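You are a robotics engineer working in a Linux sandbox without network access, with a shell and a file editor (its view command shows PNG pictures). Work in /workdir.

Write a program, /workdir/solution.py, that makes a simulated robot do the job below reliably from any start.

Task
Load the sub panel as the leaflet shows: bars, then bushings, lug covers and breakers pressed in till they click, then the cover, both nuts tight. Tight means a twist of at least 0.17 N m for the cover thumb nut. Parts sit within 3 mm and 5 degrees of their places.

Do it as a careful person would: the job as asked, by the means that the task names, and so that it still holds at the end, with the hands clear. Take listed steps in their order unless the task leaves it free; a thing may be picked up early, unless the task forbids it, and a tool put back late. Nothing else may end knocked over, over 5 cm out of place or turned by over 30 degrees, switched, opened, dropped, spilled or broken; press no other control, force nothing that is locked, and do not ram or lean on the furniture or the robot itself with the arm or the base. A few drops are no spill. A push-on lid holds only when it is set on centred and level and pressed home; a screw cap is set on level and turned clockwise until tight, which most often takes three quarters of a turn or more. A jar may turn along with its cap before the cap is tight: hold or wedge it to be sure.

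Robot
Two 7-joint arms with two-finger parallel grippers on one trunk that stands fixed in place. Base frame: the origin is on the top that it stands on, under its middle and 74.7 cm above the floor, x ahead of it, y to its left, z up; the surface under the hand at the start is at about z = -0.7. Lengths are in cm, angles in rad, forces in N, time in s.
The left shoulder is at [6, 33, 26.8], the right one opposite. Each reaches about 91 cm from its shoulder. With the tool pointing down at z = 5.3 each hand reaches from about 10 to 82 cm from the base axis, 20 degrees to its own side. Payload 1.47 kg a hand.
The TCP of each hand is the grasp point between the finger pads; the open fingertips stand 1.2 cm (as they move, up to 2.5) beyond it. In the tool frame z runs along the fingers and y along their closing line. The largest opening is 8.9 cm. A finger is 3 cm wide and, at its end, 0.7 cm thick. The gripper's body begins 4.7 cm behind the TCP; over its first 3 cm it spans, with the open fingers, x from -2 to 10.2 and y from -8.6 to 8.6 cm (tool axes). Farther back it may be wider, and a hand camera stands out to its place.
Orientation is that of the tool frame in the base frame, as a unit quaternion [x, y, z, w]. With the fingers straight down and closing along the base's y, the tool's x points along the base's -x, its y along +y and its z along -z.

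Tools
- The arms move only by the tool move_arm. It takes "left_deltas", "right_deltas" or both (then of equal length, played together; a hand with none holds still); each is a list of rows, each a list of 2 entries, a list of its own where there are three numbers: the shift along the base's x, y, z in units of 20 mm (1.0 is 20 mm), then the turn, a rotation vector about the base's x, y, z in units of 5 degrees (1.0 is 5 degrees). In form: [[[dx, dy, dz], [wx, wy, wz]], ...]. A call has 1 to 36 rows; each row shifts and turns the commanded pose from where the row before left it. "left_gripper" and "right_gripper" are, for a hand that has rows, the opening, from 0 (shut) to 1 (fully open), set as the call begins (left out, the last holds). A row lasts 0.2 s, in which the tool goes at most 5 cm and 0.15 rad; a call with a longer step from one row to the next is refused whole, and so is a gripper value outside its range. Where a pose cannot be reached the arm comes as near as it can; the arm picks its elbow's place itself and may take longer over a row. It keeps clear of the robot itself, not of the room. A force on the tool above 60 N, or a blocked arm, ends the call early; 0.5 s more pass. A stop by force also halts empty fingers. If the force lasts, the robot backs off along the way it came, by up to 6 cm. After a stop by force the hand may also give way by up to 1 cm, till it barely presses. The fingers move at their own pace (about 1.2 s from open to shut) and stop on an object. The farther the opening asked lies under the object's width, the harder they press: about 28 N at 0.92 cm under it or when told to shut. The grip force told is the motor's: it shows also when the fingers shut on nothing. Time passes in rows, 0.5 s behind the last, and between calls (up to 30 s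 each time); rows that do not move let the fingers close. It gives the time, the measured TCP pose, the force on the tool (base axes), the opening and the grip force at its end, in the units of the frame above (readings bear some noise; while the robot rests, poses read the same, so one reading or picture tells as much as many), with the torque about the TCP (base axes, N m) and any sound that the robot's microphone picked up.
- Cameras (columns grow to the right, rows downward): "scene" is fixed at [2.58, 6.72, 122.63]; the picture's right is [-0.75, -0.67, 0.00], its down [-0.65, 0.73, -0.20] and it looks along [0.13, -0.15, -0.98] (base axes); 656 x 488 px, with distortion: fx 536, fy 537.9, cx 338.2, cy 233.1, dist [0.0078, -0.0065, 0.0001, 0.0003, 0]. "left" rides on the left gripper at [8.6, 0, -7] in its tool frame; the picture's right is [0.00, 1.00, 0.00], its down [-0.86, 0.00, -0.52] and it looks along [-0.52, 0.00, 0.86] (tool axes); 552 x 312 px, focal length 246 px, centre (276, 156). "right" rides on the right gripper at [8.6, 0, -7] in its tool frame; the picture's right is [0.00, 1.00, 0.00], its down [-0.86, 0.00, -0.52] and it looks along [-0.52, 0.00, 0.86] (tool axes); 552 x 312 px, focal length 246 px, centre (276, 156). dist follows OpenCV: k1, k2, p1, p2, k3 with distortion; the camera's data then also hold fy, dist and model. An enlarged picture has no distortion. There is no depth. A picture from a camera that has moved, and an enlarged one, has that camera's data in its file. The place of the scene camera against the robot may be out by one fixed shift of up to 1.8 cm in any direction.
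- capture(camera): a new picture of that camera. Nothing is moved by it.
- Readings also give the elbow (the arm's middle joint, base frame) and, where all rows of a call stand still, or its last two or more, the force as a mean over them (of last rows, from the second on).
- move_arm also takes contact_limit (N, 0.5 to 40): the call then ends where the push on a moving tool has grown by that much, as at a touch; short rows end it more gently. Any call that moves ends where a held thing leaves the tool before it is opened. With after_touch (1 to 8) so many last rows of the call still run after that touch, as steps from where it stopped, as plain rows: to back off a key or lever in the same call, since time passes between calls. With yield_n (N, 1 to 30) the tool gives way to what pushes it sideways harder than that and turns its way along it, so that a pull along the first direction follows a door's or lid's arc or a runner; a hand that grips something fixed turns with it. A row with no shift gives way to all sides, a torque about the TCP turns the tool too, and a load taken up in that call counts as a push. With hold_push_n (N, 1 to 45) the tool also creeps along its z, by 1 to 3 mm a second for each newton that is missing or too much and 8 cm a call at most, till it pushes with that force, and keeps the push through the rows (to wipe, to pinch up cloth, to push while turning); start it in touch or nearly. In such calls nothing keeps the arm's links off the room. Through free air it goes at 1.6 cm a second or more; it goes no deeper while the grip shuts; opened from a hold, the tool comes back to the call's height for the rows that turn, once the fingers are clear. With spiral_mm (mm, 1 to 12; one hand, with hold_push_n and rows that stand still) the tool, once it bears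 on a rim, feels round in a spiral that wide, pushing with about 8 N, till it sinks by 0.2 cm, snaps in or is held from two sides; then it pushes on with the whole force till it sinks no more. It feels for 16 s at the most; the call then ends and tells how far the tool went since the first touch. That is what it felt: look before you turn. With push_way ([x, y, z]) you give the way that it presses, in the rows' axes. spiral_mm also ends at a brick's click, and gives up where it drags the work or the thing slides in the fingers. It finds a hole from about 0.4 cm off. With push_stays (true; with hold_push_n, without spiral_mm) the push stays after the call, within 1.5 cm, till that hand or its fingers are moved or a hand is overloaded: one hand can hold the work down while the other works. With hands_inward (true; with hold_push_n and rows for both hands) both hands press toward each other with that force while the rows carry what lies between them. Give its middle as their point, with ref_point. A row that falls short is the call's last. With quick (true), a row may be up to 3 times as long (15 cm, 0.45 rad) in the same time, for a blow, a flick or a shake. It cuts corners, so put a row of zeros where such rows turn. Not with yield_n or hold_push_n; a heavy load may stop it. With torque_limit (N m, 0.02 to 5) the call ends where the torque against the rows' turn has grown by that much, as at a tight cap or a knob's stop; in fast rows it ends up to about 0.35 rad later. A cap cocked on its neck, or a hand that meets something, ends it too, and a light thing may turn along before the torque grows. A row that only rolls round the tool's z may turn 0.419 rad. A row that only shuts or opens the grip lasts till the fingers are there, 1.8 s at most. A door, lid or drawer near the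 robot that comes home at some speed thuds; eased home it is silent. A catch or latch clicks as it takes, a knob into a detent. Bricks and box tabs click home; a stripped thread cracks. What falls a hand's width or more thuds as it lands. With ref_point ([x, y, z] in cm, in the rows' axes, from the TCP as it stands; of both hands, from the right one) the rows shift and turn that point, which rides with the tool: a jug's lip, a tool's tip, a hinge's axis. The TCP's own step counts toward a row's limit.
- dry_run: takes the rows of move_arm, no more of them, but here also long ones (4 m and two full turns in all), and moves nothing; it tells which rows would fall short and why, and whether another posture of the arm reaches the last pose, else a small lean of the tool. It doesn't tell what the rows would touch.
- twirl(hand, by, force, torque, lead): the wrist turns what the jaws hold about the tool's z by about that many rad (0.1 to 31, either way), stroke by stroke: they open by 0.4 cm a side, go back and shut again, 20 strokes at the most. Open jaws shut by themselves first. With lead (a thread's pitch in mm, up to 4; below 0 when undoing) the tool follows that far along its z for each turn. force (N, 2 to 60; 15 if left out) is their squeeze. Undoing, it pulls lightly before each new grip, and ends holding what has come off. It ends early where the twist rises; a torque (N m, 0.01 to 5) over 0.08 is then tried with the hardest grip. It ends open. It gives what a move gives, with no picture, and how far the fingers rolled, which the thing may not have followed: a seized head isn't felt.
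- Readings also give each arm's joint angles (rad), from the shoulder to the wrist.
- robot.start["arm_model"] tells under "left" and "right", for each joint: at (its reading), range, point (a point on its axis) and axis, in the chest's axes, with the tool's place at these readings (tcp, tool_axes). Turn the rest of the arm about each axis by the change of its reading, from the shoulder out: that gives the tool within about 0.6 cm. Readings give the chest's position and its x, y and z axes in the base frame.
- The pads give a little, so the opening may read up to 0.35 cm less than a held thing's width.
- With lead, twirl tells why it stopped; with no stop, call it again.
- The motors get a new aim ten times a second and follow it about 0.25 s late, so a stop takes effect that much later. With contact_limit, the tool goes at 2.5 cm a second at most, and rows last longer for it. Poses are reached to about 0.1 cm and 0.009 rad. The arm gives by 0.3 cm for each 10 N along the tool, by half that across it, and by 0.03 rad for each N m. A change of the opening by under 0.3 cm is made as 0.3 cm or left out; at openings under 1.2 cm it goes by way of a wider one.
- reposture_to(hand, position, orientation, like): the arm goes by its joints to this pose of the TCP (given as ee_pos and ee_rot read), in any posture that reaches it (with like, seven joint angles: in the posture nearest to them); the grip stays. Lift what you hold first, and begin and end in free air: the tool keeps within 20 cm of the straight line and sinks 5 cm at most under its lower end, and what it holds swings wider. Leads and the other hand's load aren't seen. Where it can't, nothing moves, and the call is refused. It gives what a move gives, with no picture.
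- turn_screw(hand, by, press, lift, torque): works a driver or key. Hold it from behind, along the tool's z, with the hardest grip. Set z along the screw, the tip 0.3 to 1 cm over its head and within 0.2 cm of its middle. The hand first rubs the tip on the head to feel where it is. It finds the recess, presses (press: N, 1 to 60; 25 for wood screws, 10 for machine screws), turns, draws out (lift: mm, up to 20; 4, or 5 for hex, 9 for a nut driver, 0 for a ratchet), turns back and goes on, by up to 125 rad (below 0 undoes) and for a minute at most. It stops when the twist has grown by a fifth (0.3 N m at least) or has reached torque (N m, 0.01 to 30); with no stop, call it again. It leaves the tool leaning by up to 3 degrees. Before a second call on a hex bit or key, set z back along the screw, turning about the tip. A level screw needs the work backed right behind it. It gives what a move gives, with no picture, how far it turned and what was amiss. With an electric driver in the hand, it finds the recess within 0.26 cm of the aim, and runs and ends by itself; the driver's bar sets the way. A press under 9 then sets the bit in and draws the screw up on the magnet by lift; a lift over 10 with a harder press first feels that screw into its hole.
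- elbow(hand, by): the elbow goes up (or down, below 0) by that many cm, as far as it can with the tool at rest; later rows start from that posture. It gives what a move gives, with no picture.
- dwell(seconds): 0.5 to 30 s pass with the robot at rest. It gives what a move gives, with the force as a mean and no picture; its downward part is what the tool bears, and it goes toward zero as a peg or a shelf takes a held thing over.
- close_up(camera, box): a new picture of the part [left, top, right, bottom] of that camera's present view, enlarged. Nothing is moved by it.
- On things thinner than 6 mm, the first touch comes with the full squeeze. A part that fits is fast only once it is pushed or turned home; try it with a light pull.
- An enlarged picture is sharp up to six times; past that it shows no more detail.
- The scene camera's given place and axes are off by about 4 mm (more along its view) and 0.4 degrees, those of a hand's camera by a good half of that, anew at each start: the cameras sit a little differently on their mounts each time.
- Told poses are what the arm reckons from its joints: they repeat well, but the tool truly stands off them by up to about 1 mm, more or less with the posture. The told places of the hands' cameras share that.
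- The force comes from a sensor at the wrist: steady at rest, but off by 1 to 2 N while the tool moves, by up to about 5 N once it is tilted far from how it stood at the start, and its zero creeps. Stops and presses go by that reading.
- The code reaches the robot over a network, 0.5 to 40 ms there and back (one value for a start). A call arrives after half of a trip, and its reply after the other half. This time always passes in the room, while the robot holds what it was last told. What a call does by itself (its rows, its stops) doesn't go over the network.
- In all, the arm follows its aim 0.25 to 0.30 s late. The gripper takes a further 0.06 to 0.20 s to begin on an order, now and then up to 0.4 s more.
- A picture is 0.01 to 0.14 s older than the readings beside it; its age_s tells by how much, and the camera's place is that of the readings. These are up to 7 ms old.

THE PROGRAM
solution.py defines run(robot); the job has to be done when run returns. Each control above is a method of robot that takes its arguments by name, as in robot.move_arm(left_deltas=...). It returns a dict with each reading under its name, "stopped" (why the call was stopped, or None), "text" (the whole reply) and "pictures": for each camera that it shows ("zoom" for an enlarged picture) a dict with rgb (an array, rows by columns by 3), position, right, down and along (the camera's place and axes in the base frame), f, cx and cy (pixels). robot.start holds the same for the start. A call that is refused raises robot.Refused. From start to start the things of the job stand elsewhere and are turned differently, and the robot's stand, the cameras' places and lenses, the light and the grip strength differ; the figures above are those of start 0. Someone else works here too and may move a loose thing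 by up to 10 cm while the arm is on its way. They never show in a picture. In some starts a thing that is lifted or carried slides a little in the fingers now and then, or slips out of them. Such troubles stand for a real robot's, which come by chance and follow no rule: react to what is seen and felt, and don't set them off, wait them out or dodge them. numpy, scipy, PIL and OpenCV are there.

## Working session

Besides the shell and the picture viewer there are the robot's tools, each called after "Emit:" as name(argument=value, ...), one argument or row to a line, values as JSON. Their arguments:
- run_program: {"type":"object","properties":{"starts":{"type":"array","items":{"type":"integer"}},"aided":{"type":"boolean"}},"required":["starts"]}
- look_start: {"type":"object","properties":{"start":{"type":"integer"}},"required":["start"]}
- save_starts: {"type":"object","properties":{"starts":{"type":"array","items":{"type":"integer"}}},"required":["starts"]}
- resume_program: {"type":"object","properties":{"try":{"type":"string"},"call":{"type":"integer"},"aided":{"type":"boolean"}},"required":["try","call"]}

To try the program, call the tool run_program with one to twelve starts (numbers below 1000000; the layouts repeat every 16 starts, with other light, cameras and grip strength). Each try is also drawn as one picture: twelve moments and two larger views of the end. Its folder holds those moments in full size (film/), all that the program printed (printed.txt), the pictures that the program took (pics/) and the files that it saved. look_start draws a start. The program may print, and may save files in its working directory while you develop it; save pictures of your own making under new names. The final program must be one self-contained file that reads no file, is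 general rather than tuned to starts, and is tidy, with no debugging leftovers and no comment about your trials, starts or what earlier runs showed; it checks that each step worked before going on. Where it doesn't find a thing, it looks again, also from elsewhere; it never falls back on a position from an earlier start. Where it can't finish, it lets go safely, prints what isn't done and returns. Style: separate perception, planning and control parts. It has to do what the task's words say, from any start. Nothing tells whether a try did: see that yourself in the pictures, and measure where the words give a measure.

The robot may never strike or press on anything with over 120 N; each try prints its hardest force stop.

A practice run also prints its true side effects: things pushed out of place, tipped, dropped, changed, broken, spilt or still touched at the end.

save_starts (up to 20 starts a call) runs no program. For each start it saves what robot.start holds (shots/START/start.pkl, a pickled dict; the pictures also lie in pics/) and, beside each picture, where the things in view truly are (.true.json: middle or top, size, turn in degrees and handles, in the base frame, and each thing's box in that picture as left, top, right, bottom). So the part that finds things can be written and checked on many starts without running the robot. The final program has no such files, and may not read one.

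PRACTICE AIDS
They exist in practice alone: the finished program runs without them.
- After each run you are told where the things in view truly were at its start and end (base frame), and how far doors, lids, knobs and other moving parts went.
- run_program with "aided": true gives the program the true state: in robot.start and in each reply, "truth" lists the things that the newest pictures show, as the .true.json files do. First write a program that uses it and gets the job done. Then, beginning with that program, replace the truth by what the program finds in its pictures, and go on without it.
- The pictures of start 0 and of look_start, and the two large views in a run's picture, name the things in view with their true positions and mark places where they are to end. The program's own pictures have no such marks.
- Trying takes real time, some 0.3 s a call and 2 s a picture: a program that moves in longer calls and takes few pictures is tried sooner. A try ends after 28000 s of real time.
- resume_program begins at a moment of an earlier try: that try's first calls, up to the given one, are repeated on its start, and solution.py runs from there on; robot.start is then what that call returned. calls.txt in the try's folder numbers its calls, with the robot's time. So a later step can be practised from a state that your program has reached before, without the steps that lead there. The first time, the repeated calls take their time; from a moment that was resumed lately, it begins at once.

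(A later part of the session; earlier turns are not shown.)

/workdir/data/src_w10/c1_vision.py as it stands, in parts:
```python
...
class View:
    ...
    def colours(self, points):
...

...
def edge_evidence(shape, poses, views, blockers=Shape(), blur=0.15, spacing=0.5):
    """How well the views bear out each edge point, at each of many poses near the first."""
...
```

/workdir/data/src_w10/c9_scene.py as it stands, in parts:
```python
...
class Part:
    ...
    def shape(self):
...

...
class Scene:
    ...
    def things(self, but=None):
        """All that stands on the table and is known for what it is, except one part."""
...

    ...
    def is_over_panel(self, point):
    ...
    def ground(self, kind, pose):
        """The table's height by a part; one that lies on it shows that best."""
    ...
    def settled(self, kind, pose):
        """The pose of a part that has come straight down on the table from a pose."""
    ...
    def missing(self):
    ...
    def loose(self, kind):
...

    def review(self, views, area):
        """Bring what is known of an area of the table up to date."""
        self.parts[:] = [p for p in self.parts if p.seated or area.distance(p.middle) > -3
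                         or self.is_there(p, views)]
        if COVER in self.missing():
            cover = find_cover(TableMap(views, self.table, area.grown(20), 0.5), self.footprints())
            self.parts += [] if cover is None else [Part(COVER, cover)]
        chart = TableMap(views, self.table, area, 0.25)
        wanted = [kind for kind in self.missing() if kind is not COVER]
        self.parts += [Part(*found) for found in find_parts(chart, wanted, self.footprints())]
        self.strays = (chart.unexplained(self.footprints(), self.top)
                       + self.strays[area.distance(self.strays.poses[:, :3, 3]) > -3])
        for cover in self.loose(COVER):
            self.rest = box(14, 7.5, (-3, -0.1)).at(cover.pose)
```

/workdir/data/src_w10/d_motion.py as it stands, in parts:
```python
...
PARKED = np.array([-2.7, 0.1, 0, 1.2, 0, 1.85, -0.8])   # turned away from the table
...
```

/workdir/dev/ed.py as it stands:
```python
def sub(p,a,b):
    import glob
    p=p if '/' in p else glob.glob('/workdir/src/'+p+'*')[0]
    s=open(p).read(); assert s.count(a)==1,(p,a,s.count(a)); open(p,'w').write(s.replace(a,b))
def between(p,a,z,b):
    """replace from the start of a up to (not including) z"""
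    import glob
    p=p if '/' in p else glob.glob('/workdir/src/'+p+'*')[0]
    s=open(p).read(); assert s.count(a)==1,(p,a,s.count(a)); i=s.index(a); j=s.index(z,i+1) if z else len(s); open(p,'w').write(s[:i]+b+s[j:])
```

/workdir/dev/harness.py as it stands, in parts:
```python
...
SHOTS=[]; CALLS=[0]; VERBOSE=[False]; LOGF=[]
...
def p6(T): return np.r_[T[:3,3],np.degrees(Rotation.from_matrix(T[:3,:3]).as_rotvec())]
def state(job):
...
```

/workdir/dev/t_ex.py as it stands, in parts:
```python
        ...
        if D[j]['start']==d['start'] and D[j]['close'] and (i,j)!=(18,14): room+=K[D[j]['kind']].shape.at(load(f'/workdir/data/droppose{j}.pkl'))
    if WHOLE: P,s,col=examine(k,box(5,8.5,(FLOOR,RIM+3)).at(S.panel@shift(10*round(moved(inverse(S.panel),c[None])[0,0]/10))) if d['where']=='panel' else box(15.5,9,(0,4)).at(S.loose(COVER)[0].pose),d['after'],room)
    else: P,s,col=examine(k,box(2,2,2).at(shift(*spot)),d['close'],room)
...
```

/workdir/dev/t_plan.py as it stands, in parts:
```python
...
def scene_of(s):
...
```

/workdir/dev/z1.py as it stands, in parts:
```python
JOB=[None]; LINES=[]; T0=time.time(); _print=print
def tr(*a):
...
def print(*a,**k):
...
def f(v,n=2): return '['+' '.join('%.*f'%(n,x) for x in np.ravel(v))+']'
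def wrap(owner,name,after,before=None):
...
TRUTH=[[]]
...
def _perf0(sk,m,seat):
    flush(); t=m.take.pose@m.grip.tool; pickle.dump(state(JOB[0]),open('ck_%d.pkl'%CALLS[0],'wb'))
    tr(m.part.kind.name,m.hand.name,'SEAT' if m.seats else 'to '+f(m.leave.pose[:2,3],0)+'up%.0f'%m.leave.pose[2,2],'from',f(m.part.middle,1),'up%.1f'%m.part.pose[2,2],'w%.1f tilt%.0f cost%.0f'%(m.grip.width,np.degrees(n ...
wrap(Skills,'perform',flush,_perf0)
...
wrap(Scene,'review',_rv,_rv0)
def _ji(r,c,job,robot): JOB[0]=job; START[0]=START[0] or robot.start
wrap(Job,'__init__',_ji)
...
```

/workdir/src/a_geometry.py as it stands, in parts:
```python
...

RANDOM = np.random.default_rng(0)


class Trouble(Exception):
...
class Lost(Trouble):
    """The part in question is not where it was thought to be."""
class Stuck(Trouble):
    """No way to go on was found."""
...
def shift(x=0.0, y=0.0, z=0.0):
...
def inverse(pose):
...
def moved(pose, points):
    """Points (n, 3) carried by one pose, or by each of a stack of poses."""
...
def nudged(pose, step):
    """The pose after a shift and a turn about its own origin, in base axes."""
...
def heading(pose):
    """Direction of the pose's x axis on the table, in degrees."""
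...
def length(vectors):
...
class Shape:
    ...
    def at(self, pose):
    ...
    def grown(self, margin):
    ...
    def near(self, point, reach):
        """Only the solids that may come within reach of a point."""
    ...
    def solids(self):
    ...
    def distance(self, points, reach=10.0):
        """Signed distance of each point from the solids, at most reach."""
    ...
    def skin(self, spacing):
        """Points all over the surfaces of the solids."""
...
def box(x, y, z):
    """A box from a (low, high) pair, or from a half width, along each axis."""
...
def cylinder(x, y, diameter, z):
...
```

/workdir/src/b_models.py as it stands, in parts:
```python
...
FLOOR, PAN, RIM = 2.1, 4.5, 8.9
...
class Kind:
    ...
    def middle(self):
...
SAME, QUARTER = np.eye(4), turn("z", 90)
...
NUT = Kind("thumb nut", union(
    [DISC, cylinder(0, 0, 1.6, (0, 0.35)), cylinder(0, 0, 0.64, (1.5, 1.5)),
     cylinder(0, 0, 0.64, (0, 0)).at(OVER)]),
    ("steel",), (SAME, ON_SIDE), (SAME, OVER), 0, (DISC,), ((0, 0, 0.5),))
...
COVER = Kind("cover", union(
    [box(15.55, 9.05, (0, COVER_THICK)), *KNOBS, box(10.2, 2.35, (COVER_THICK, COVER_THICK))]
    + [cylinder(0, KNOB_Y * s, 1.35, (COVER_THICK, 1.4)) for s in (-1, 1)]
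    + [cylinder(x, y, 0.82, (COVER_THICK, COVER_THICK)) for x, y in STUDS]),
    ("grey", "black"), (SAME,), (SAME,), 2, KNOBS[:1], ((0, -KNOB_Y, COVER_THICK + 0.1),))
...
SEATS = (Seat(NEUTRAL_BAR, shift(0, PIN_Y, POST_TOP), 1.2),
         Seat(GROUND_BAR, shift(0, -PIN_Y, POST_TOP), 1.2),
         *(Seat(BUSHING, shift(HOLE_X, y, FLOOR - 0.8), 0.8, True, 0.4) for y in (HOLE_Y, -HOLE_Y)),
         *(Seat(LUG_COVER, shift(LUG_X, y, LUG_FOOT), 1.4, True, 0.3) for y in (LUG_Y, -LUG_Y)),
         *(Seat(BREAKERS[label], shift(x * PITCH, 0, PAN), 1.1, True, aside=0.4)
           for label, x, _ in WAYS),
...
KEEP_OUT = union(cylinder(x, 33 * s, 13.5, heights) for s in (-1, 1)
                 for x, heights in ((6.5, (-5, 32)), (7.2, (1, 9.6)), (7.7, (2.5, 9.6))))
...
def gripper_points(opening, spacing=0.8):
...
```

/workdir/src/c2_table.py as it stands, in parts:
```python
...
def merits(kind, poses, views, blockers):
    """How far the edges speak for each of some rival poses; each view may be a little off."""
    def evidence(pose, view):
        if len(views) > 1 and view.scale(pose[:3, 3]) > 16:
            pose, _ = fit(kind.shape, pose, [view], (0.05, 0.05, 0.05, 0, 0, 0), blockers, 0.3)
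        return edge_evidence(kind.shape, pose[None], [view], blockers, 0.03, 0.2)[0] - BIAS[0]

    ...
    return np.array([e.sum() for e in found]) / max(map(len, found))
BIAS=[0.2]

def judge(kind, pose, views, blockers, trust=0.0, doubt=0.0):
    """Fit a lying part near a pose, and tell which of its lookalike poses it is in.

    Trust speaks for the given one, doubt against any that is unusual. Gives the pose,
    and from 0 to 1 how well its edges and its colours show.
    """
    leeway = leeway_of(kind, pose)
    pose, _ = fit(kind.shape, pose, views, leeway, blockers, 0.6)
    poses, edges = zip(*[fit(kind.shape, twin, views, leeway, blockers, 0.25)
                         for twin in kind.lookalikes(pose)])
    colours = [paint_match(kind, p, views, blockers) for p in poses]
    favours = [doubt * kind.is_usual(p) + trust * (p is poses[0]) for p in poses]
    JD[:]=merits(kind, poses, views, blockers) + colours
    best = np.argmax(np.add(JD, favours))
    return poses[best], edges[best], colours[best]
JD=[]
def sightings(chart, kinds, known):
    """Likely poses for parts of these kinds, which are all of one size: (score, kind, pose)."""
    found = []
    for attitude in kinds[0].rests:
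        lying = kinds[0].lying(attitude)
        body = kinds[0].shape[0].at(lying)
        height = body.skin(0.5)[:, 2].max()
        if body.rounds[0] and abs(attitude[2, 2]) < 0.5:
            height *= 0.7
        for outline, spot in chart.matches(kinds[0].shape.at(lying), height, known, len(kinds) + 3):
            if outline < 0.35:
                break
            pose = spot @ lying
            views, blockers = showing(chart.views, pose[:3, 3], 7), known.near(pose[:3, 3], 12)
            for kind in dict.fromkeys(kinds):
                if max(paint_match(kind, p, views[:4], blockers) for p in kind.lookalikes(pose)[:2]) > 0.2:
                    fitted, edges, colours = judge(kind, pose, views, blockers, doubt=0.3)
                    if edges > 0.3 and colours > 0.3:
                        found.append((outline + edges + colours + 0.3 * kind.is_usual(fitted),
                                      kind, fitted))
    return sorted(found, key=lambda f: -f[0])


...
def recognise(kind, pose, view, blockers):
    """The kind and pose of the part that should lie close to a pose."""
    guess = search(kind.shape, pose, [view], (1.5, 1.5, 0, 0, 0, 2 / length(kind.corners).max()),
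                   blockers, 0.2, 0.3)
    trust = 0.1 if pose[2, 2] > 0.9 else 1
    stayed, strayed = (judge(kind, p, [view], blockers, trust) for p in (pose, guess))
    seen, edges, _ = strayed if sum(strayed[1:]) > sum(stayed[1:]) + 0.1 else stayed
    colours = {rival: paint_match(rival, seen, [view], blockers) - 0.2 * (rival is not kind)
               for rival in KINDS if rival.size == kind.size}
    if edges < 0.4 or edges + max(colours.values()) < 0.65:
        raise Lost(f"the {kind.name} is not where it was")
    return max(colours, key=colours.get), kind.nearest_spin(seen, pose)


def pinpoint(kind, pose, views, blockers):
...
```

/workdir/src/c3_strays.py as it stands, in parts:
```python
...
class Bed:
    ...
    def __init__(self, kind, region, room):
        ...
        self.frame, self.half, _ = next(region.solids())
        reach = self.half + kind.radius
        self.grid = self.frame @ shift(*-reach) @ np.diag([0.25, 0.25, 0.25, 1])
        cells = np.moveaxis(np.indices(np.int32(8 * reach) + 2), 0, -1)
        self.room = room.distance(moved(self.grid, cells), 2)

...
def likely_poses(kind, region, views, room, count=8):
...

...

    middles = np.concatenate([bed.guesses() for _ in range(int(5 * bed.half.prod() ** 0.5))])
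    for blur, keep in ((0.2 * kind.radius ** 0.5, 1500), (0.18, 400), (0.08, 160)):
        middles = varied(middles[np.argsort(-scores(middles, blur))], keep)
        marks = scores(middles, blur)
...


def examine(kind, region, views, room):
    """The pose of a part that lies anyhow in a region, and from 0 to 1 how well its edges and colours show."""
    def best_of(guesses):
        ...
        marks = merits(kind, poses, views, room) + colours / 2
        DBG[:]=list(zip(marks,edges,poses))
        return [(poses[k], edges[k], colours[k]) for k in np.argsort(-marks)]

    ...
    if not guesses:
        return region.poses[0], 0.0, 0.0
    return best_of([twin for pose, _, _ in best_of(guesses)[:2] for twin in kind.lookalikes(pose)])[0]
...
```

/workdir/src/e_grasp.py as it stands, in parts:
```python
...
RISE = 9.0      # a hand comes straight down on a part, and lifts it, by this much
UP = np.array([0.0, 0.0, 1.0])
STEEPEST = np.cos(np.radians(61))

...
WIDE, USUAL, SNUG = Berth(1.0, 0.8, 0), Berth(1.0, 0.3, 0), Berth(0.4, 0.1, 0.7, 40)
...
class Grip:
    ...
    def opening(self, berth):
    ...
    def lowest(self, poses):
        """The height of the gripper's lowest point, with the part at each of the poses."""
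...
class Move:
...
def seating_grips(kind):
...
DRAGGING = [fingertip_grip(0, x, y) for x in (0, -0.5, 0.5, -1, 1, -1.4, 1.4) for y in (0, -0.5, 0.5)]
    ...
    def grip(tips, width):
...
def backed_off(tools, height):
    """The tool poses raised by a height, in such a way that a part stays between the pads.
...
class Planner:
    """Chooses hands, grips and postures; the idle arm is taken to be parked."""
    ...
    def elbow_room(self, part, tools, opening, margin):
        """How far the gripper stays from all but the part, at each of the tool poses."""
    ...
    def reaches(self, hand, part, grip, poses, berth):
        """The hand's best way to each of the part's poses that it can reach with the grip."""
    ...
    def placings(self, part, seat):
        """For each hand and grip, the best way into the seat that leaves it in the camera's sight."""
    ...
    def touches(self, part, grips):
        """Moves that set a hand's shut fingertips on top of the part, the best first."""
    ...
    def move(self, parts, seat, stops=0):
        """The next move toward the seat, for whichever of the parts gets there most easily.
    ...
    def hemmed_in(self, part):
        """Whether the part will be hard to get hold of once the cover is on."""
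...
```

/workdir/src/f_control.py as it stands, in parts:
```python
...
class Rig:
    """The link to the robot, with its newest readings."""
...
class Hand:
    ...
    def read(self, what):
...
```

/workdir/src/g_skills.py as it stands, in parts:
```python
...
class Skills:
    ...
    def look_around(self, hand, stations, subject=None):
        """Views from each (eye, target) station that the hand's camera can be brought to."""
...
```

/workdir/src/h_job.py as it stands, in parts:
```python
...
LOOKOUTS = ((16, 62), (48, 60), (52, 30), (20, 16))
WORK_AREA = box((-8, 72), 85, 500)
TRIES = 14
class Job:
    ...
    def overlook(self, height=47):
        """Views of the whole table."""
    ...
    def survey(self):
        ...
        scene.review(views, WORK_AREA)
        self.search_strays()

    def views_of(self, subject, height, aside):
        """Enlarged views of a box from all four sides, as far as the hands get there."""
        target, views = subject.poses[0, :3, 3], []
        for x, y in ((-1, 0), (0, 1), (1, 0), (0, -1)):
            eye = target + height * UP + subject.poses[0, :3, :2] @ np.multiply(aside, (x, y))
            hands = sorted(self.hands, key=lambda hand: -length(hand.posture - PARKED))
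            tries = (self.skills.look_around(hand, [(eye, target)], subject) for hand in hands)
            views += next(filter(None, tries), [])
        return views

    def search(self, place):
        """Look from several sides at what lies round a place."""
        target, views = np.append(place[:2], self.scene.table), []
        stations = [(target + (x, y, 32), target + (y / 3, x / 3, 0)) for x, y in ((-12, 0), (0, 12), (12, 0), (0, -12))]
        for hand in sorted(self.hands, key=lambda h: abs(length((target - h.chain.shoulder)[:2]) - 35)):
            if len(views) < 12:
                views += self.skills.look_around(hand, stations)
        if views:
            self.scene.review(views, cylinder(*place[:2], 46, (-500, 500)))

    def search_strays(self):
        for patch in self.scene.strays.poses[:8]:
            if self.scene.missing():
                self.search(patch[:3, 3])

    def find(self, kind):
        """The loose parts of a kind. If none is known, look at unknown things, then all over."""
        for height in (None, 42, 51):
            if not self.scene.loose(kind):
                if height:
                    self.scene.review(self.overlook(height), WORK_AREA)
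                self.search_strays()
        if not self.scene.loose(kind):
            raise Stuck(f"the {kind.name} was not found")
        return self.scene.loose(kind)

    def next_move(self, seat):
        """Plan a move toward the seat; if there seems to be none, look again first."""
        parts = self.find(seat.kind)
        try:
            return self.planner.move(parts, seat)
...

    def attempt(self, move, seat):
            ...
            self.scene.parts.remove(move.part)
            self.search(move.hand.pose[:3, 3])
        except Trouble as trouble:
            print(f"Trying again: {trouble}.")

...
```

```bash
cd /workdir/dev; cat > r.py <<'EOF'
from ed import *
sub('c2','known, len(kinds) + 3)','known, len(kinds) + 6)')
sub('c2','''        return edge_evidence(kind.shape, pose[None], [view], blockers, 0.03, 0.2)[0] - BIAS[0]''','''        return edge_evidence(kind.shape, pose[None], [view], blockers, 0.03, 0.2)[0] - 0.2''')
sub('c2','BIAS=[0.2]\n','\n')
sub('c2','''    JD[:]=merits(kind, poses, views, blockers) + colours
    best = np.argmax(np.add(JD, favours))
''','''    best = np.argmax(merits(kind, poses, views, blockers) + colours + favours)
''')
sub('c2','JD=[]\n','\n')
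sub('c2','trust = 0.1 if pose[2, 2] > 0.9 else 1','trust = 0.05 if pose[2, 2] > 0.9 else 0.2')
sub('c2','''        raise Lost(f"the {kind.name} is not where it was")
''','''        raise Lost(f"the {kind.name} is not where it was")
    if seen[2, :3] @ pose[2, :3] < 0.5:
        raise Lost(f"the {kind.name} seems to lie on another face")
''')
sub('c3','''        reach = self.half + kind.radius
        self.grid = self.frame @ shift(*-reach) @ np.diag([0.25, 0.25, 0.25, 1])
        cells = np.moveaxis(np.indices(np.int32(8 * reach) + 2), 0, -1)
''','''        reach, cell = self.half + kind.radius, max(0.25, kind.radius / 35)
        self.grid = self.frame @ shift(*-reach) @ np.diag([cell, cell, cell, 1])
        cells = np.moveaxis(np.indices(np.int32(2 * reach / cell) + 2), 0, -1)
''')
sub('c3','''    for blur, keep in ((0.2 * kind.radius ** 0.5, 1500), (0.18, 400), (0.08, 160)):
''','''    for blur, keep in zip(np.geomspace(0.16 + 0.06 * kind.radius, 0.08, 3), (1500, 400, 160)):
''')
sub('c3','        DBG[:]=list(zip(marks,edges,poses))\n','')
sub('c3','DBG=[]\n','\n')
sub('c3','''and from 0 to 1 how well its edges and colours show."""''','''and from 0 to 1 how well it shows."""''')
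sub('c3','(poses[k], edges[k], colours[k])','(poses[k], min(edges[k], colours[k] + 0.3))')
sub('c3','region.poses[0], 0.0, 0.0','region.poses[0], 0.0')
sub('c9','''    def review(self''','''    def trays(self):
        """Regions off the table into which a part may fall: thirds of the panel and of the loose cover."""
        frames = [(self.panel, (FLOOR, RIM + 3))] + [(cover.pose, (-1, 4)) for cover in self.loose(COVER)]
        return [box((x - 5, x + 5), 9, heights).at(frame) for frame, heights in frames for x in (-10, 0, 10)]

    def spot(self, kind, region, views):
        """The likeliest part of a kind in a region, however it may lie, and how well it shows."""
        frame, half, _ = next(region.solids())
        room = self.things() + box(200, 200, (-50, self.table))
        pose, support = examine(kind, region, views, room.near(frame[:3, 3], length(half) + kind.radius + 12))
        normal = pose[:3, np.argmax(np.abs(pose[2, :3]))]
        slope = np.cross(normal * np.sign(normal[2]), UP)
        if length(slope) * kind.radius < 0.15 or length(slope) < 0.07 and kind.folds == 2 and kind is not COVER:
            pose = nudged(pose @ kind.middle, np.append(np.zeros(3), slope)) @ inverse(kind.middle)
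        return Part(kind, pose), support

    def review(self''')
sub('c9','''        if length(slope) * kind.radius < 0.15 or length(slope) < 0.07 and kind.folds == 2 and kind is not COVER:
            pose = nudged(pose @ kind.middle, np.append(np.zeros(3), slope)) @ inverse(kind.middle)
        return Part(kind, pose), support
''','''        level = nudged(pose @ kind.middle, np.append(np.zeros(3), slope)) @ inverse(kind.middle)
        is_level = length(moved(level - pose, kind.corners)).max() < 0.2
        return Part(kind, level if is_level else pose), support
''')
sub('e_','UP = np.array([0.0, 0.0, 1.0])\n','')
sub('a_','RANDOM = np.random.default_rng(0)\n','RANDOM = np.random.default_rng(0)\nUP = np.array([0.0, 0.0, 1.0])\n')
between('h_','    def views_of(','    def next_move(','''    def views_of(self, subject, height, aside):
        """Enlarged views of a box from all four sides, as far as the hands get there."""
        frame, views = subject.poses[0], []
        for x, y in SIDES:
            eyes = [frame[:3, 3] + height * UP + frame[:3, :2] @ (x, y) * far for far in (aside, aside / 3)]
            hands = sorted(self.hands, key=lambda hand: -length(hand.posture - PARKED))
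            tries = (self.skills.look_around(hand, [(eye, frame[:3, 3])], subject)
                     for eye in eyes for hand in hands)
            views += next(filter(None, tries), [])
        return views

    def search(self, place):
        """Look from several sides at what lies on the table round a place."""
        target, views = np.append(place[:2], self.scene.table), []
        stations = [(target + (12 * x, 12 * y, 32), target + (4 * y, 4 * x, 0)) for x, y in SIDES]
        for hand in sorted(self.hands, key=lambda h: abs(length((target - h.chain.shoulder)[:2]) - 35)):
            if len(views) < 12:
                views += self.skills.look_around(hand, stations)
        if views:
            self.scene.review(views, cylinder(*place[:2], 46, (-500, 500)))

    def table_clues(self, kind, known, place, reach):
        """Spots where a part of the kind has newly shown, then those of unknown things, nearest first."""
        for part in set(self.scene.loose(kind)) - known:
            self.scene.parts.remove(part)
            yield part.middle
        spots = [frame[:3, 3] + UP for frame, half, _ in self.scene.strays.solids()
                 if length(half[:2]) < kind.radius + 4 and length(frame[:2, 3] - place[:2]) < reach]
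        yield from sorted(spots, key=lambda spot: length(spot - place))[:5]

    def clues(self, kind, place):
        """Spots at which a part may be that was last seen at a place, from ever farther afield."""
        scene, known = self.scene, set(self.scene.parts)
        self.search(place)
        yield from self.table_clues(kind, known, place, 20)
        regions = [box(12, 12, (0, RIM + 2)).at(shift(*place[:2], scene.table))]
        if kind is not COVER:
            regions = sorted(scene.trays(), key=lambda tray: tray.distance(place, 100)) + regions
        for region in regions:
            if region.distance(place, 100) < 25:
                views = self.views_of(region.grown(kind.radius / 2), 22 + kind.radius, 7)
                part, support = scene.spot(kind, region, views)
                if support > 0.3:
                    yield part.middle
        scene.review(self.overlook(RANDOM.uniform(42, 51)), WORK_AREA)
        yield from self.table_clues(kind, known, place, np.inf)

    def recover(self, kind, place):
        """Look for a missing part, and closely at how it lies."""
        for spot in self.clues(kind, place):
            subject = box(kind.radius + 1, kind.radius + 1, 1).at(shift(*spot))
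            aside = 7 if self.scene.is_over_panel(spot) else 13
            views = self.views_of(subject, max(20, 2 * kind.radius), aside)
            part, support = self.scene.spot(kind, box(2.5, 2.5, 2.5).at(shift(*spot)), views)
            if support > 0.5:
                return self.scene.parts.append(part)

    def find(self, kind):
        """The loose parts of a kind. If none is known, look all over."""
        for height in (42, 51):
            if not self.scene.loose(kind):
                self.scene.review(self.overlook(height), WORK_AREA)
            if not self.scene.loose(kind):
                self.recover(kind, self.scene.panel[:3, 3])
        if not self.scene.loose(kind):
            raise Stuck(f"the {kind.name} was not found")
        return self.scene.loose(kind)

''')
sub('h_','''        self.search_strays()

''','''        for patch in scene.strays.poses[:8]:
            if scene.missing():
                self.search(patch[:3, 3])

''')
sub('h_','''            self.search(move.hand.pose[:3, 3])
''','''            hand = max(self.hands, key=lambda hand: length(hand.posture - PARKED))
            self.recover(move.part.kind, (hand.pose @ inverse(move.grip.tool))[:3, 3])
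''')
sub('h_','WORK_AREA = ','SIDES = ((-1, 0), (0, 1), (1, 0), (0, -1))\nWORK_AREA = ')
sub('/workdir/dev/z1.py','def _ji(','''def _spot0(S,kind,region,views): pickle.dump(dict(state(JOB[0]),views=[v.number for v in views],area=vars(region),kind=kind.name),open('rv_%d.pkl'%CALLS[0],'wb'))
def _spot(r,c,S,kind,region,views):
    p=r[0]
    for v in views: SHOTS[v.number]['fits']=[(kind.name,p.pose)]
    tr('  spot',f(region.poses[0,:3,3],0),f(region.halves[0,:1],0),'c%d s%d+%d t%.0f'%(CALLS[0],views[0].number if views else 0,len(views),time.time()-T0),f(p.middle,1),'tilt%.0f sup%.2f'%(np.degrees(np.arccos(p.pose[2,2].clip(-1,1))),r[1]),[(t['name'][-9:],t.get('tilt')) for t in TRUTH[0] if length(np.array(t['centre'])-p.middle)<0.8])
wrap(Scene,'spot',_spot,_spot0)
def _ji(''')
sub('/workdir/dev/z1.py',"'SEAT' if m.seats else 'to '","'SEAT' if m.seats else 'PASS' if m.then else 'to '")
p='/workdir/dev/t_ex.py'; s=open(p).read().replace('P,s,col=','col=0; DBG=[(0,0,SAME)]; P,s=').replace('if WHOLE: col','if WHOLE: col'); open(p,'w').write(s)
EOF
python3 r.py; cat > r.py <<'EOF'
from t_plan import *
S=scene_of(18); rig=Rig(R); pl=Planner(list(rig.hands.values()),S)
for x in SEATS[:12]:
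    p=S.loose(x.kind)[0]; p.pose=S.panel@x.pose; p.seated=True
c=S.loose(COVER)[0]; print(p6(c.pose),p6(S.panel),[n.middle for n in S.loose(NUT)],[pl.hemmed_in(n) for n in S.loose(NUT)])
print([(h.name,g.width,g.cost) for h,g,l in pl.placings(c,SEATS[12])])
for g in seating_grips(COVER):
    P=c.pose@COVER.spins
    print(g.width,g.lowest(P)-S.ground(COVER,c.pose),pl.elbow_room(c,P@g.tool,g.opening(USUAL),0.1),[len(pl.reaches(h,c,g,P,SNUG)) for h in pl.hands])
EOF
python3 r.py; grep -h -A3 "^cover" ../runs/0*_start18/trace.txt ../runs/0*_start34/trace.txt | cut -c1-150 | head
```

```text
[ 44.858  56.217   0.802   0.038   0.21  162.989] [ 29.139  15.048  -0.586   0.     -0.    -86.274] [array([18.3  , 26.7  ,  0.164]), array([24.9  , 33.1  ,  0.164])] [True, False]
[('left', np.float64(2.17), 7.5), ('left', np.float64(2.17), 7.5), ('left', np.float64(5.46), 0), ('left', np.float64(5.35), 3), ('left', np.float64(5.24), 10), ('left', np.float64(5.46), 0), ('left', np.float64(5.35), 3), ('left', np.float64(5.24), 10), ('right', np.float64(2.17), 7.5), ('right', np.float64(2.17), 7.5), ('right', np.float64(5.46), 0), ('right', np.float64(5.35), 3), ('right', np.float64(5.24), 10), ('right', np.float64(5.46), 0), ('right', np.float64(5.35), 3), ('right', np.float64(5.24), 10)]
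2.17 [1.72  1.746] [0.493 0.493] [2, 0]
2.17 [1.72  1.746] [0.493 0.493] [2, 0]
5.46 [0.577 0.527] [0.759 0.759] [2, 0]
5.35 [1.02 0.97] [0.724 0.724] [2, 0]
5.24 [1.765 1.714] [1.087 1.087] [2, 0]
5.46 [0.577 0.527] [0.759 0.759] [2, 0]
5.35 [1.02 0.97] [0.724 0.724] [2, 0]
5.24 [1.765 1.714] [1.087 1.087] [2, 0]
```

```bash
cd /workdir/dev; cat > r.py <<'EOF'
from t_plan import *
S=scene_of(18); rig=Rig(R); pl=Planner(list(rig.hands.values()),S)
for x in SEATS[:12]:
    p=S.loose(x.kind)[0]; p.pose=S.panel@x.pose; p.seated=True
n=S.loose(NUT)[0]; print(moved(inverse(S.panel),n.middle[None]))
for i in range(4):
    t0=time.time(); print('touches',len(pl.touches(n,DRAGGING)))
    m=pl.move([n],SEATS[-2],1); print(m.hand.name,m.grip.width,m.leave.pose[:3,3],moved(inverse(S.panel),m.leave.pose[None,:3,3]),p6(m.take.pose@m.grip.tool),time.time()-t0)
    n.pose=S.settled(NUT,m.leave.pose)
    if m.grip.width: break
EOF
python3 r.py 2>&1 | tail -12; grep -h -o "refused: .*" ../runs/047*/log.txt ../runs/047*/trace.txt | cut -c1-200 | sort | uniq -c | sort -rn | head -5
```

```text
[[-12.331 -10.059   0.75 ]]
touches 6
Traceback (most recent call last):
  File "/workdir/dev/r.py", line 8, in <module>
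    m=pl.move([n],SEATS[-2],1); print(m.hand.name,m.grip.width,m.leave.pose[:3,3],moved(inverse(S.panel),m.leave.pose[None,:3,3]),p6(m.take.pose@m.grip.tool),time.time()-t0)
  File "/workdir/src/e_grasp.py", line 452, in move
    raise Stuck(f"no hand can get hold of the {seat.kind.name}")
lib.Stuck: no hand can get hold of the thumb nut
      4 refused: it found no way there; nothing moved
```

```bash
cd /workdir/dev; cat > r.py <<'EOF'
from t_plan import *
S=scene_of(18); rig=Rig(R); pl=Planner(list(rig.hands.values()),S)
for x in SEATS[:12]:
    p=S.loose(x.kind)[0]; p.pose=S.panel@x.pose; p.seated=True
n=S.loose(NUT)[0]; IP=inverse(S.panel); print(moved(IP,np.array([[6,33,0.]])))
for m in pl.touches(n,DRAGGING):
    T=m.take.pose@m.grip.tool; print(m.hand.name,(IP@T)[:3,3],heading(IP@T))
    for w in ((0,0),(-1.2,0),(-2.5,0),(-4,0)):
        T2=shift(*S.panel[:3,:2]@w)@T
        print('  ',w,[[round(float(sh.distance(moved(backed_off(T2,h),gripper_points(0.4,0.4))).min()),2) for sh in (KEEP_OUT,S.things(n))] for h in (0,2.5,5)],len(pl.reaches(m.hand,n,m.grip,(shift(*S.panel[:3,:2]@w)@n.pose)[None],SNUG)))
EOF
python3 r.py 2>&1 | head -16; grep -h -i "would fall short\|stopped.*keep\|robot itself\|own base\|clear of" ../runs/047_start37/log.txt | cut -c1-300 | sort | uniq -c | head -5
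```

```text
[[-19.417 -21.923   0.586]]
right [-11.831 -11.459   3.928] 90.0
   (0, 0) [[0.3, 0.56], [0.49, 1.21], [0.49, 1.21]] 1
   (-1.2, 0) [[-0.44, 0.61], [-0.44, 1.21], [-0.44, 1.21]] 0
   (-2.5, 0) [[-1.32, 0.61], [-1.32, 1.21], [-1.32, 1.21]] 0
   (-4, 0) [[-2.1, 0.61], [-2.1, 1.21], [-2.1, 1.21]] 0
right [-11.831 -11.059   3.928] 90.0
   (0, 0) [[0.68, 0.21], [0.74, 0.81], [0.74, 0.81]] 1
   (-1.2, 0) [[-0.16, 0.21], [-0.16, 0.81], [-0.16, 0.81]] 0
   (-2.5, 0) [[-1.0, 0.21], [-1.0, 0.81], [-1.0, 0.81]] 0
   (-4, 0) [[-1.73, 0.21], [-1.73, 0.81], [-1.73, 0.81]] 0
right [-12.331 -11.059   3.928] 90.0
   (0, 0) [[0.35, 0.21], [0.35, 0.81], [0.35, 0.81]] 1
   (-1.2, 0) [[-0.5, 0.21], [-0.5, 0.81], [-0.5, 0.81]] 0
   (-2.5, 0) [[-1.28, 0.21], [-1.28, 0.81], [-1.28, 0.81]] 0
   (-4, 0) [[-1.89, 0.21], [-1.89, 0.82], [-1.89, 0.82]] 0
```

```bash
cd /workdir/dev; cat > r.py <<'EOF'
from t_plan import *
S=scene_of(18); rig=Rig(R); pl=Planner(list(rig.hands.values()),S)
for x in SEATS[:12]:
    p=S.loose(x.kind)[0]; p.pose=S.panel@x.pose; p.seated=True
n=S.loose(NUT)[0]; IP=inverse(S.panel)
for m in pl.touches(n,DRAGGING):
    T=m.take.pose@m.grip.tool; print(m.hand.name,(IP@T)[:3,3],heading(IP@T))
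    for w in ((0.7,-1.0),(0.95,-0.75),(1.3,-2.1)):
        T2=shift(*S.panel[:3,:2]@w)@T; g=gripper_points(0.4,0.4); d=KEEP_OUT.distance(moved(T2,g))
        print('  ',w,g[d.argmin()],[round(float(sh.distance(moved(T2,g)).min()),2) for sh in (KEEP_OUT,S.things(n))],S.things(n).distance(n.shape.skin(0.5)+S.panel[:3,:2]@w).min().round(2),len(pl.reaches(m.hand,n,m.grip,(shift(*S.panel[:3,:2]@w)@n.pose)[None],SNUG)))
EOF
python3 r.py 2>&1 | head -24; grep -n -A3 "KEEP_OUT =" ../data/src_w9/b_models.py
```

```text
right [-11.831 -11.459   3.928] 90.0
   (0.7, -1.0) [-2.1   -5.2   -5.454] [-0.35, 0.46] 0.13 0
   (0.95, -0.75) [-2.1   -5.2   -6.208] [-0.01, 0.21] -0.12 0
   (1.3, -2.1) [-2.1 -5.2 -4.7] [-0.95, 1.23] 0.5 0
right [-11.831 -11.059   3.928] 90.0
   (0.7, -1.0) [-2.1   -5.2   -6.208] [0.01, 0.06] 0.13 0
   (0.95, -0.75) [-2.1   -5.2   -6.208] [0.34, -0.19] -0.12 0
   (1.3, -2.1) [-2.1   -5.2   -5.454] [-0.63, 1.16] 0.5 0
right [-12.331 -11.059   3.928] 90.0
   (0.7, -1.0) [-2.1   -5.2   -5.454] [-0.2, 0.39] 0.13 0
   (0.95, -0.75) [-2.1   -5.2   -6.208] [0.13, 0.13] -0.12 1
   (1.3, -2.1) [-2.1 -5.2 -4.7] [-0.91, 0.96] 0.5 0
left [-11.831 -11.459   3.928] 90.0
   (0.7, -1.0) [-2.1   -5.2   -5.454] [-0.35, 0.46] 0.13 0
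   (0.95, -0.75) [-2.1   -5.2   -6.208] [-0.01, 0.21] -0.12 0
   (1.3, -2.1) [-2.1 -5.2 -4.7] [-0.95, 1.23] 0.5 0
left [-12.331 -11.059   3.928] 90.0
   (0.7, -1.0) [-2.1   -5.2   -5.454] [-0.2, 0.39] 0.13 0
   (0.95, -0.75) [-2.1   -5.2   -6.208] [0.13, 0.13] -0.12 1
   (1.3, -2.1) [-2.1 -5.2 -4.7] [-0.91, 0.96] 0.5 0
left [-11.831 -11.059   3.928] 90.0
   (0.7, -1.0) [-2.1   -5.2   -6.208] [0.01, 0.06] 0.13 0
   (0.95, -0.75) [-2.1   -5.2   -6.208] [0.34, -0.19] -0.12 0
   (1.3, -2.1) [-2.1   -5.2   -5.454] [-0.63, 1.16] 0.5 0
195:KEEP_OUT = union(cylinder(6, 33 * s, d, (-5, top)) for s in (-1, 1) for d, top in ((14.2, 32), (15.4, 8)))
196-
197-OPEN = 8.88
198-CAMERA = np.array([[0, -0.8555, -0.5178, 8.6], [1, 0, 0, 0],
```

```bash
cd /workdir && ls src dev && wc -l src/* && cat dev/mk.sh
```

```text
dev:
V1.pkl
cal4.pkl
chk_grip.py
dims.py
drops.py
ed.py
harness.py
kin0.py
kin1.py
lg.py
lib.py
mk.sh
mv.py
pole.py
q.py
q2.py
r.py
r2.py
r_nut.py
ref.py
rv.py
sh.py
t_att.py
t_cal.py
t_cal2.py
t_cal3.py
t_cam.py
t_col.py
t_col2.py
t_det.py
t_dp.py
t_ex.py
t_fing.py
t_hov.py
t_kin.py
t_leaf.py
t_map.py
t_mod.py
t_parts.py
t_plan.py
t_seg.py
tl.py
tri1.py
wt.py
x.py
x1.py
x2.py
x3.py
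x4.py
x5.py
x6.py
x_base.py
y1.py
y2.py
y3.py
y_m.py
z1.py

src:
a_geometry.py
b_models.py
c1_vision.py
c2_table.py
c3_strays.py
c9_scene.py
d_motion.py
e_grasp.py
f_control.py
g_skills.py
h_job.py
   263 src/a_geometry.py
   261 src/b_models.py
   303 src/c1_vision.py
   265 src/c2_table.py
   150 src/c3_strays.py
   125 src/c9_scene.py
   253 src/d_motion.py
   459 src/e_grasp.py
   241 src/f_control.py
   260 src/g_skills.py
   198 src/h_job.py
  2778 total
#!/bin/bash
cd /workdir
if [ -n "$1" ]; then cat src/[a-z]*.py dev/harness.py "$@" > solution.py; else cat src/[a-z]*.py > solution.py; fi
python3 -m pyflakes solution.py 2>/dev/null || python3 -m py_compile solution.py
```

```bash
cd /workdir && cat src/h_job.py
```

```text
# =============================================================================
# The job
# =============================================================================

# Places over its own half of the table from which each hand overlooks it.
LOOKOUTS = ((16, 62), (48, 60), (52, 30), (20, 16))
SIDES = ((-1, 0), (0, 1), (1, 0), (0, -1))
WORK_AREA = box((-8, 72), 85, 500)
TRIES = 14


class Job:
    def __init__(self, robot):
        self.rig = Rig(robot)
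        self.hands = list(self.rig.hands.values())
        self.scene = Scene()
        self.planner = Planner(self.hands, self.scene)
        self.skills = Skills(self.rig, self.planner, self.scene)

    def overlook(self, height=47):
        """Views of the whole table."""
        views = []
        for hand in self.hands[::-1]:
            side = hand.chain.side
            views += self.skills.look_around(
                hand, [((x, y * side, height), (0.7 * x + 9.6, 0.9 * y * side, 0))
                       for x, y in (*LOOKOUTS, (34 - 14 * side, 0))])
            hand.lens.learn_colours(views)
        return views

    def locate_panel(self):
        """Find the panel and true the cameras on it; give all the views taken."""
        scene = self.scene
        for height in (47, 42, 51):
            try:
                views = self.overlook(height)
                panel = find_panel(TableMap(views, scene.table, box((-8, 60), 60, 500), 0.5))
                eyes = moved(panel, np.array([(-18, 0, 0), (0, 10, 0), (18, 0, 0), (0, -10, 0)]))
                stations = [self.skills.look_around(hand, [(eye + (height - 9) * UP, panel[:3, 3] + 4 * UP)])
                            for hand in self.hands for eye in eyes]
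                scene.panel = calibrate(panel, [station for station in stations if station])
                scene.table = scene.panel[2, 3]
                return sum(stations, views)
            except Trouble as trouble:
                print(f"Looking again: {trouble}.")
        raise Stuck("the panel was not found")

    def survey(self):
        """Find all that is on the table; till then, keep high above it."""
        scene = self.scene
        scene.strays = box((-10, 90), 120, (-5, 11)) + box((49, 90), 120, (0, 28))
        views = self.locate_panel()
        chart = TableMap(views, scene.table, box((-12, 90), 110, 500), 0.5)
        scene.top = chart.table_top()
        scene.fixtures, scene.strays = find_leaflet(chart, scene.footprints()), Shape()
        scene.review(views, WORK_AREA)
        for patch in scene.strays.poses[:8]:
            if scene.missing():
                self.search(patch[:3, 3])

    def views_of(self, subject, height, aside):
        """Enlarged views of a box from all four sides, as far as the hands get there."""
        frame, views = subject.poses[0], []
        for x, y in SIDES:
            eyes = [frame[:3, 3] + height * UP + frame[:3, :2] @ (x, y) * far for far in (aside, aside / 3)]
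            hands = sorted(self.hands, key=lambda hand: -length(hand.posture - PARKED))
            tries = (self.skills.look_around(hand, [(eye, frame[:3, 3])], subject)
                     for eye in eyes for hand in hands)
            views += next(filter(None, tries), [])
        return views

    def search(self, place):
        """Look from several sides at what lies on the table round a place."""
        target, views = np.append(place[:2], self.scene.table), []
        stations = [(target + (12 * x, 12 * y, 32), target + (4 * y, 4 * x, 0)) for x, y in SIDES]
        for hand in sorted(self.hands, key=lambda h: abs(length((target - h.chain.shoulder)[:2]) - 35)):
            if len(views) < 12:
                views += self.skills.look_around(hand, stations)
        if views:
            self.scene.review(views, cylinder(*place[:2], 46, (-500, 500)))

    def table_clues(self, kind, known, place, reach):
        """Spots where a part of the kind has newly shown, then those of unknown things, nearest first."""
        for part in set(self.scene.loose(kind)) - known:
            self.scene.parts.remove(part)
            yield part.middle
        spots = [frame[:3, 3] + UP for frame, half, _ in self.scene.strays.solids()
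                 if length(half[:2]) < kind.radius + 4 and length(frame[:2, 3] - place[:2]) < reach]
        yield from sorted(spots, key=lambda spot: length(spot - place))[:5]

    def clues(self, kind, place):
        """Spots at which a part may be that was last seen at a place, from ever farther afield."""
        scene, known = self.scene, set(self.scene.parts)
        self.search(place)
        yield from self.table_clues(kind, known, place, 20)
        regions = [box(12, 12, (0, RIM + 2)).at(shift(*place[:2], scene.table))]
        if kind is not COVER:
            regions = sorted(scene.trays(), key=lambda tray: tray.distance(place, 100)) + regions
        for region in regions:
            if region.distance(place, 100) < 25:
                views = self.views_of(region.grown(kind.radius / 2), 22 + kind.radius, 7)
                part, support = scene.spot(kind, region, views)
                if support > 0.3:
                    yield part.middle
        scene.review(self.overlook(RANDOM.uniform(42, 51)), WORK_AREA)
        yield from self.table_clues(kind, known, place, np.inf)

    def recover(self, kind, place):
        """Look for a missing part, and closely at how it lies."""
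        for spot in self.clues(kind, place):
            subject = box(kind.radius + 1, kind.radius + 1, 1).at(shift(*spot))
            aside = 7 if self.scene.is_over_panel(spot) else 13
            views = self.views_of(subject, max(20, 2 * kind.radius), aside)
            part, support = self.scene.spot(kind, box(2.5, 2.5, 2.5).at(shift(*spot)), views)
            if support > 0.5:
                return self.scene.parts.append(part)

    def find(self, kind):
        """The loose parts of a kind. If none is known, look all over."""
        for height in (42, 51):
            if not self.scene.loose(kind):
                self.scene.review(self.overlook(height), WORK_AREA)
            if not self.scene.loose(kind):
                self.recover(kind, self.scene.panel[:3, 3])
        if not self.scene.loose(kind):
            raise Stuck(f"the {kind.name} was not found")
        return self.scene.loose(kind)

    def next_move(self, seat):
        """Plan a move toward the seat; if there seems to be none, look again first."""
        parts = self.find(seat.kind)
        try:
            return self.planner.move(parts, seat)
        except Stuck:
            self.search(parts[0].middle)
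            parts, self.scene.strays = self.find(seat.kind), Shape()
            self.planner.spurned.clear()
            return self.planner.move(parts, seat)

    def attempt(self, move, seat):
        """Make a move; if the part gets lost over it, look for it."""
        try:
            self.skills.perform(move, seat)
        except Lost as trouble:
            print(f"Looking again: {trouble}.")
            self.planner.slippery.append(move.grip)
            self.scene.parts.remove(move.part)
            hand = max(self.hands, key=lambda hand: length(hand.posture - PARKED))
            self.recover(move.part.kind, (hand.pose @ inverse(move.grip.tool))[:3, 3])
        except Trouble as trouble:
            print(f"Trying again: {trouble}.")

    def free_nuts(self):
        """Bring the nuts into the open that the cover would hem in."""
        seat = next(seat for seat in SEATS if seat.kind is NUT)
        with suppress(Stuck):
            for _ in range(TRIES // 2):
                parts = [part for part in self.scene.loose(NUT) if self.planner.hemmed_in(part)]
                if not parts:
                    return
                self.attempt(self.planner.move(parts, seat, stops=1), seat)

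    def install(self, seat):
        """Bring a part to its seat, by way of other places on the table where it has to."""
        if seat.kind is COVER:
            self.free_nuts()
        self.planner.slippery.clear()
        for _ in range(TRIES):
            move = self.next_move(seat)
            self.attempt(move, seat)
            if move.part.seated:
                return
        raise Stuck(f"the {seat.kind.name} could not be seated")

    def stand_back(self):
        """Leave both hands empty and clear of the work."""
        for hand in self.hands:
            try:
                if hand.holding:
                    hand.feel(raised(hand.pose, self.scene.table - hand.height), 4.0, 0.3)
                    hand.set_opening(hand.opening + 0.6)
                    hand.glide(backed_off(hand.pose, RISE))
                self.skills.park(hand)
            except Trouble as trouble:
                print(f"The {hand.name} arm stays where it is: {trouble}.")


def run(robot):
    job, to_do = Job(robot), list(SEATS)
    try:
        job.survey()
        while to_do:
            job.install(to_do[0])
            to_do.pop(0)
        print("The panel is loaded and both nuts are tight.")
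    except Trouble as trouble:
        print(f"Stopped, because {trouble}. Not fitted: {', '.join(s.kind.name for s in to_do)}.")
    job.stand_back()
```

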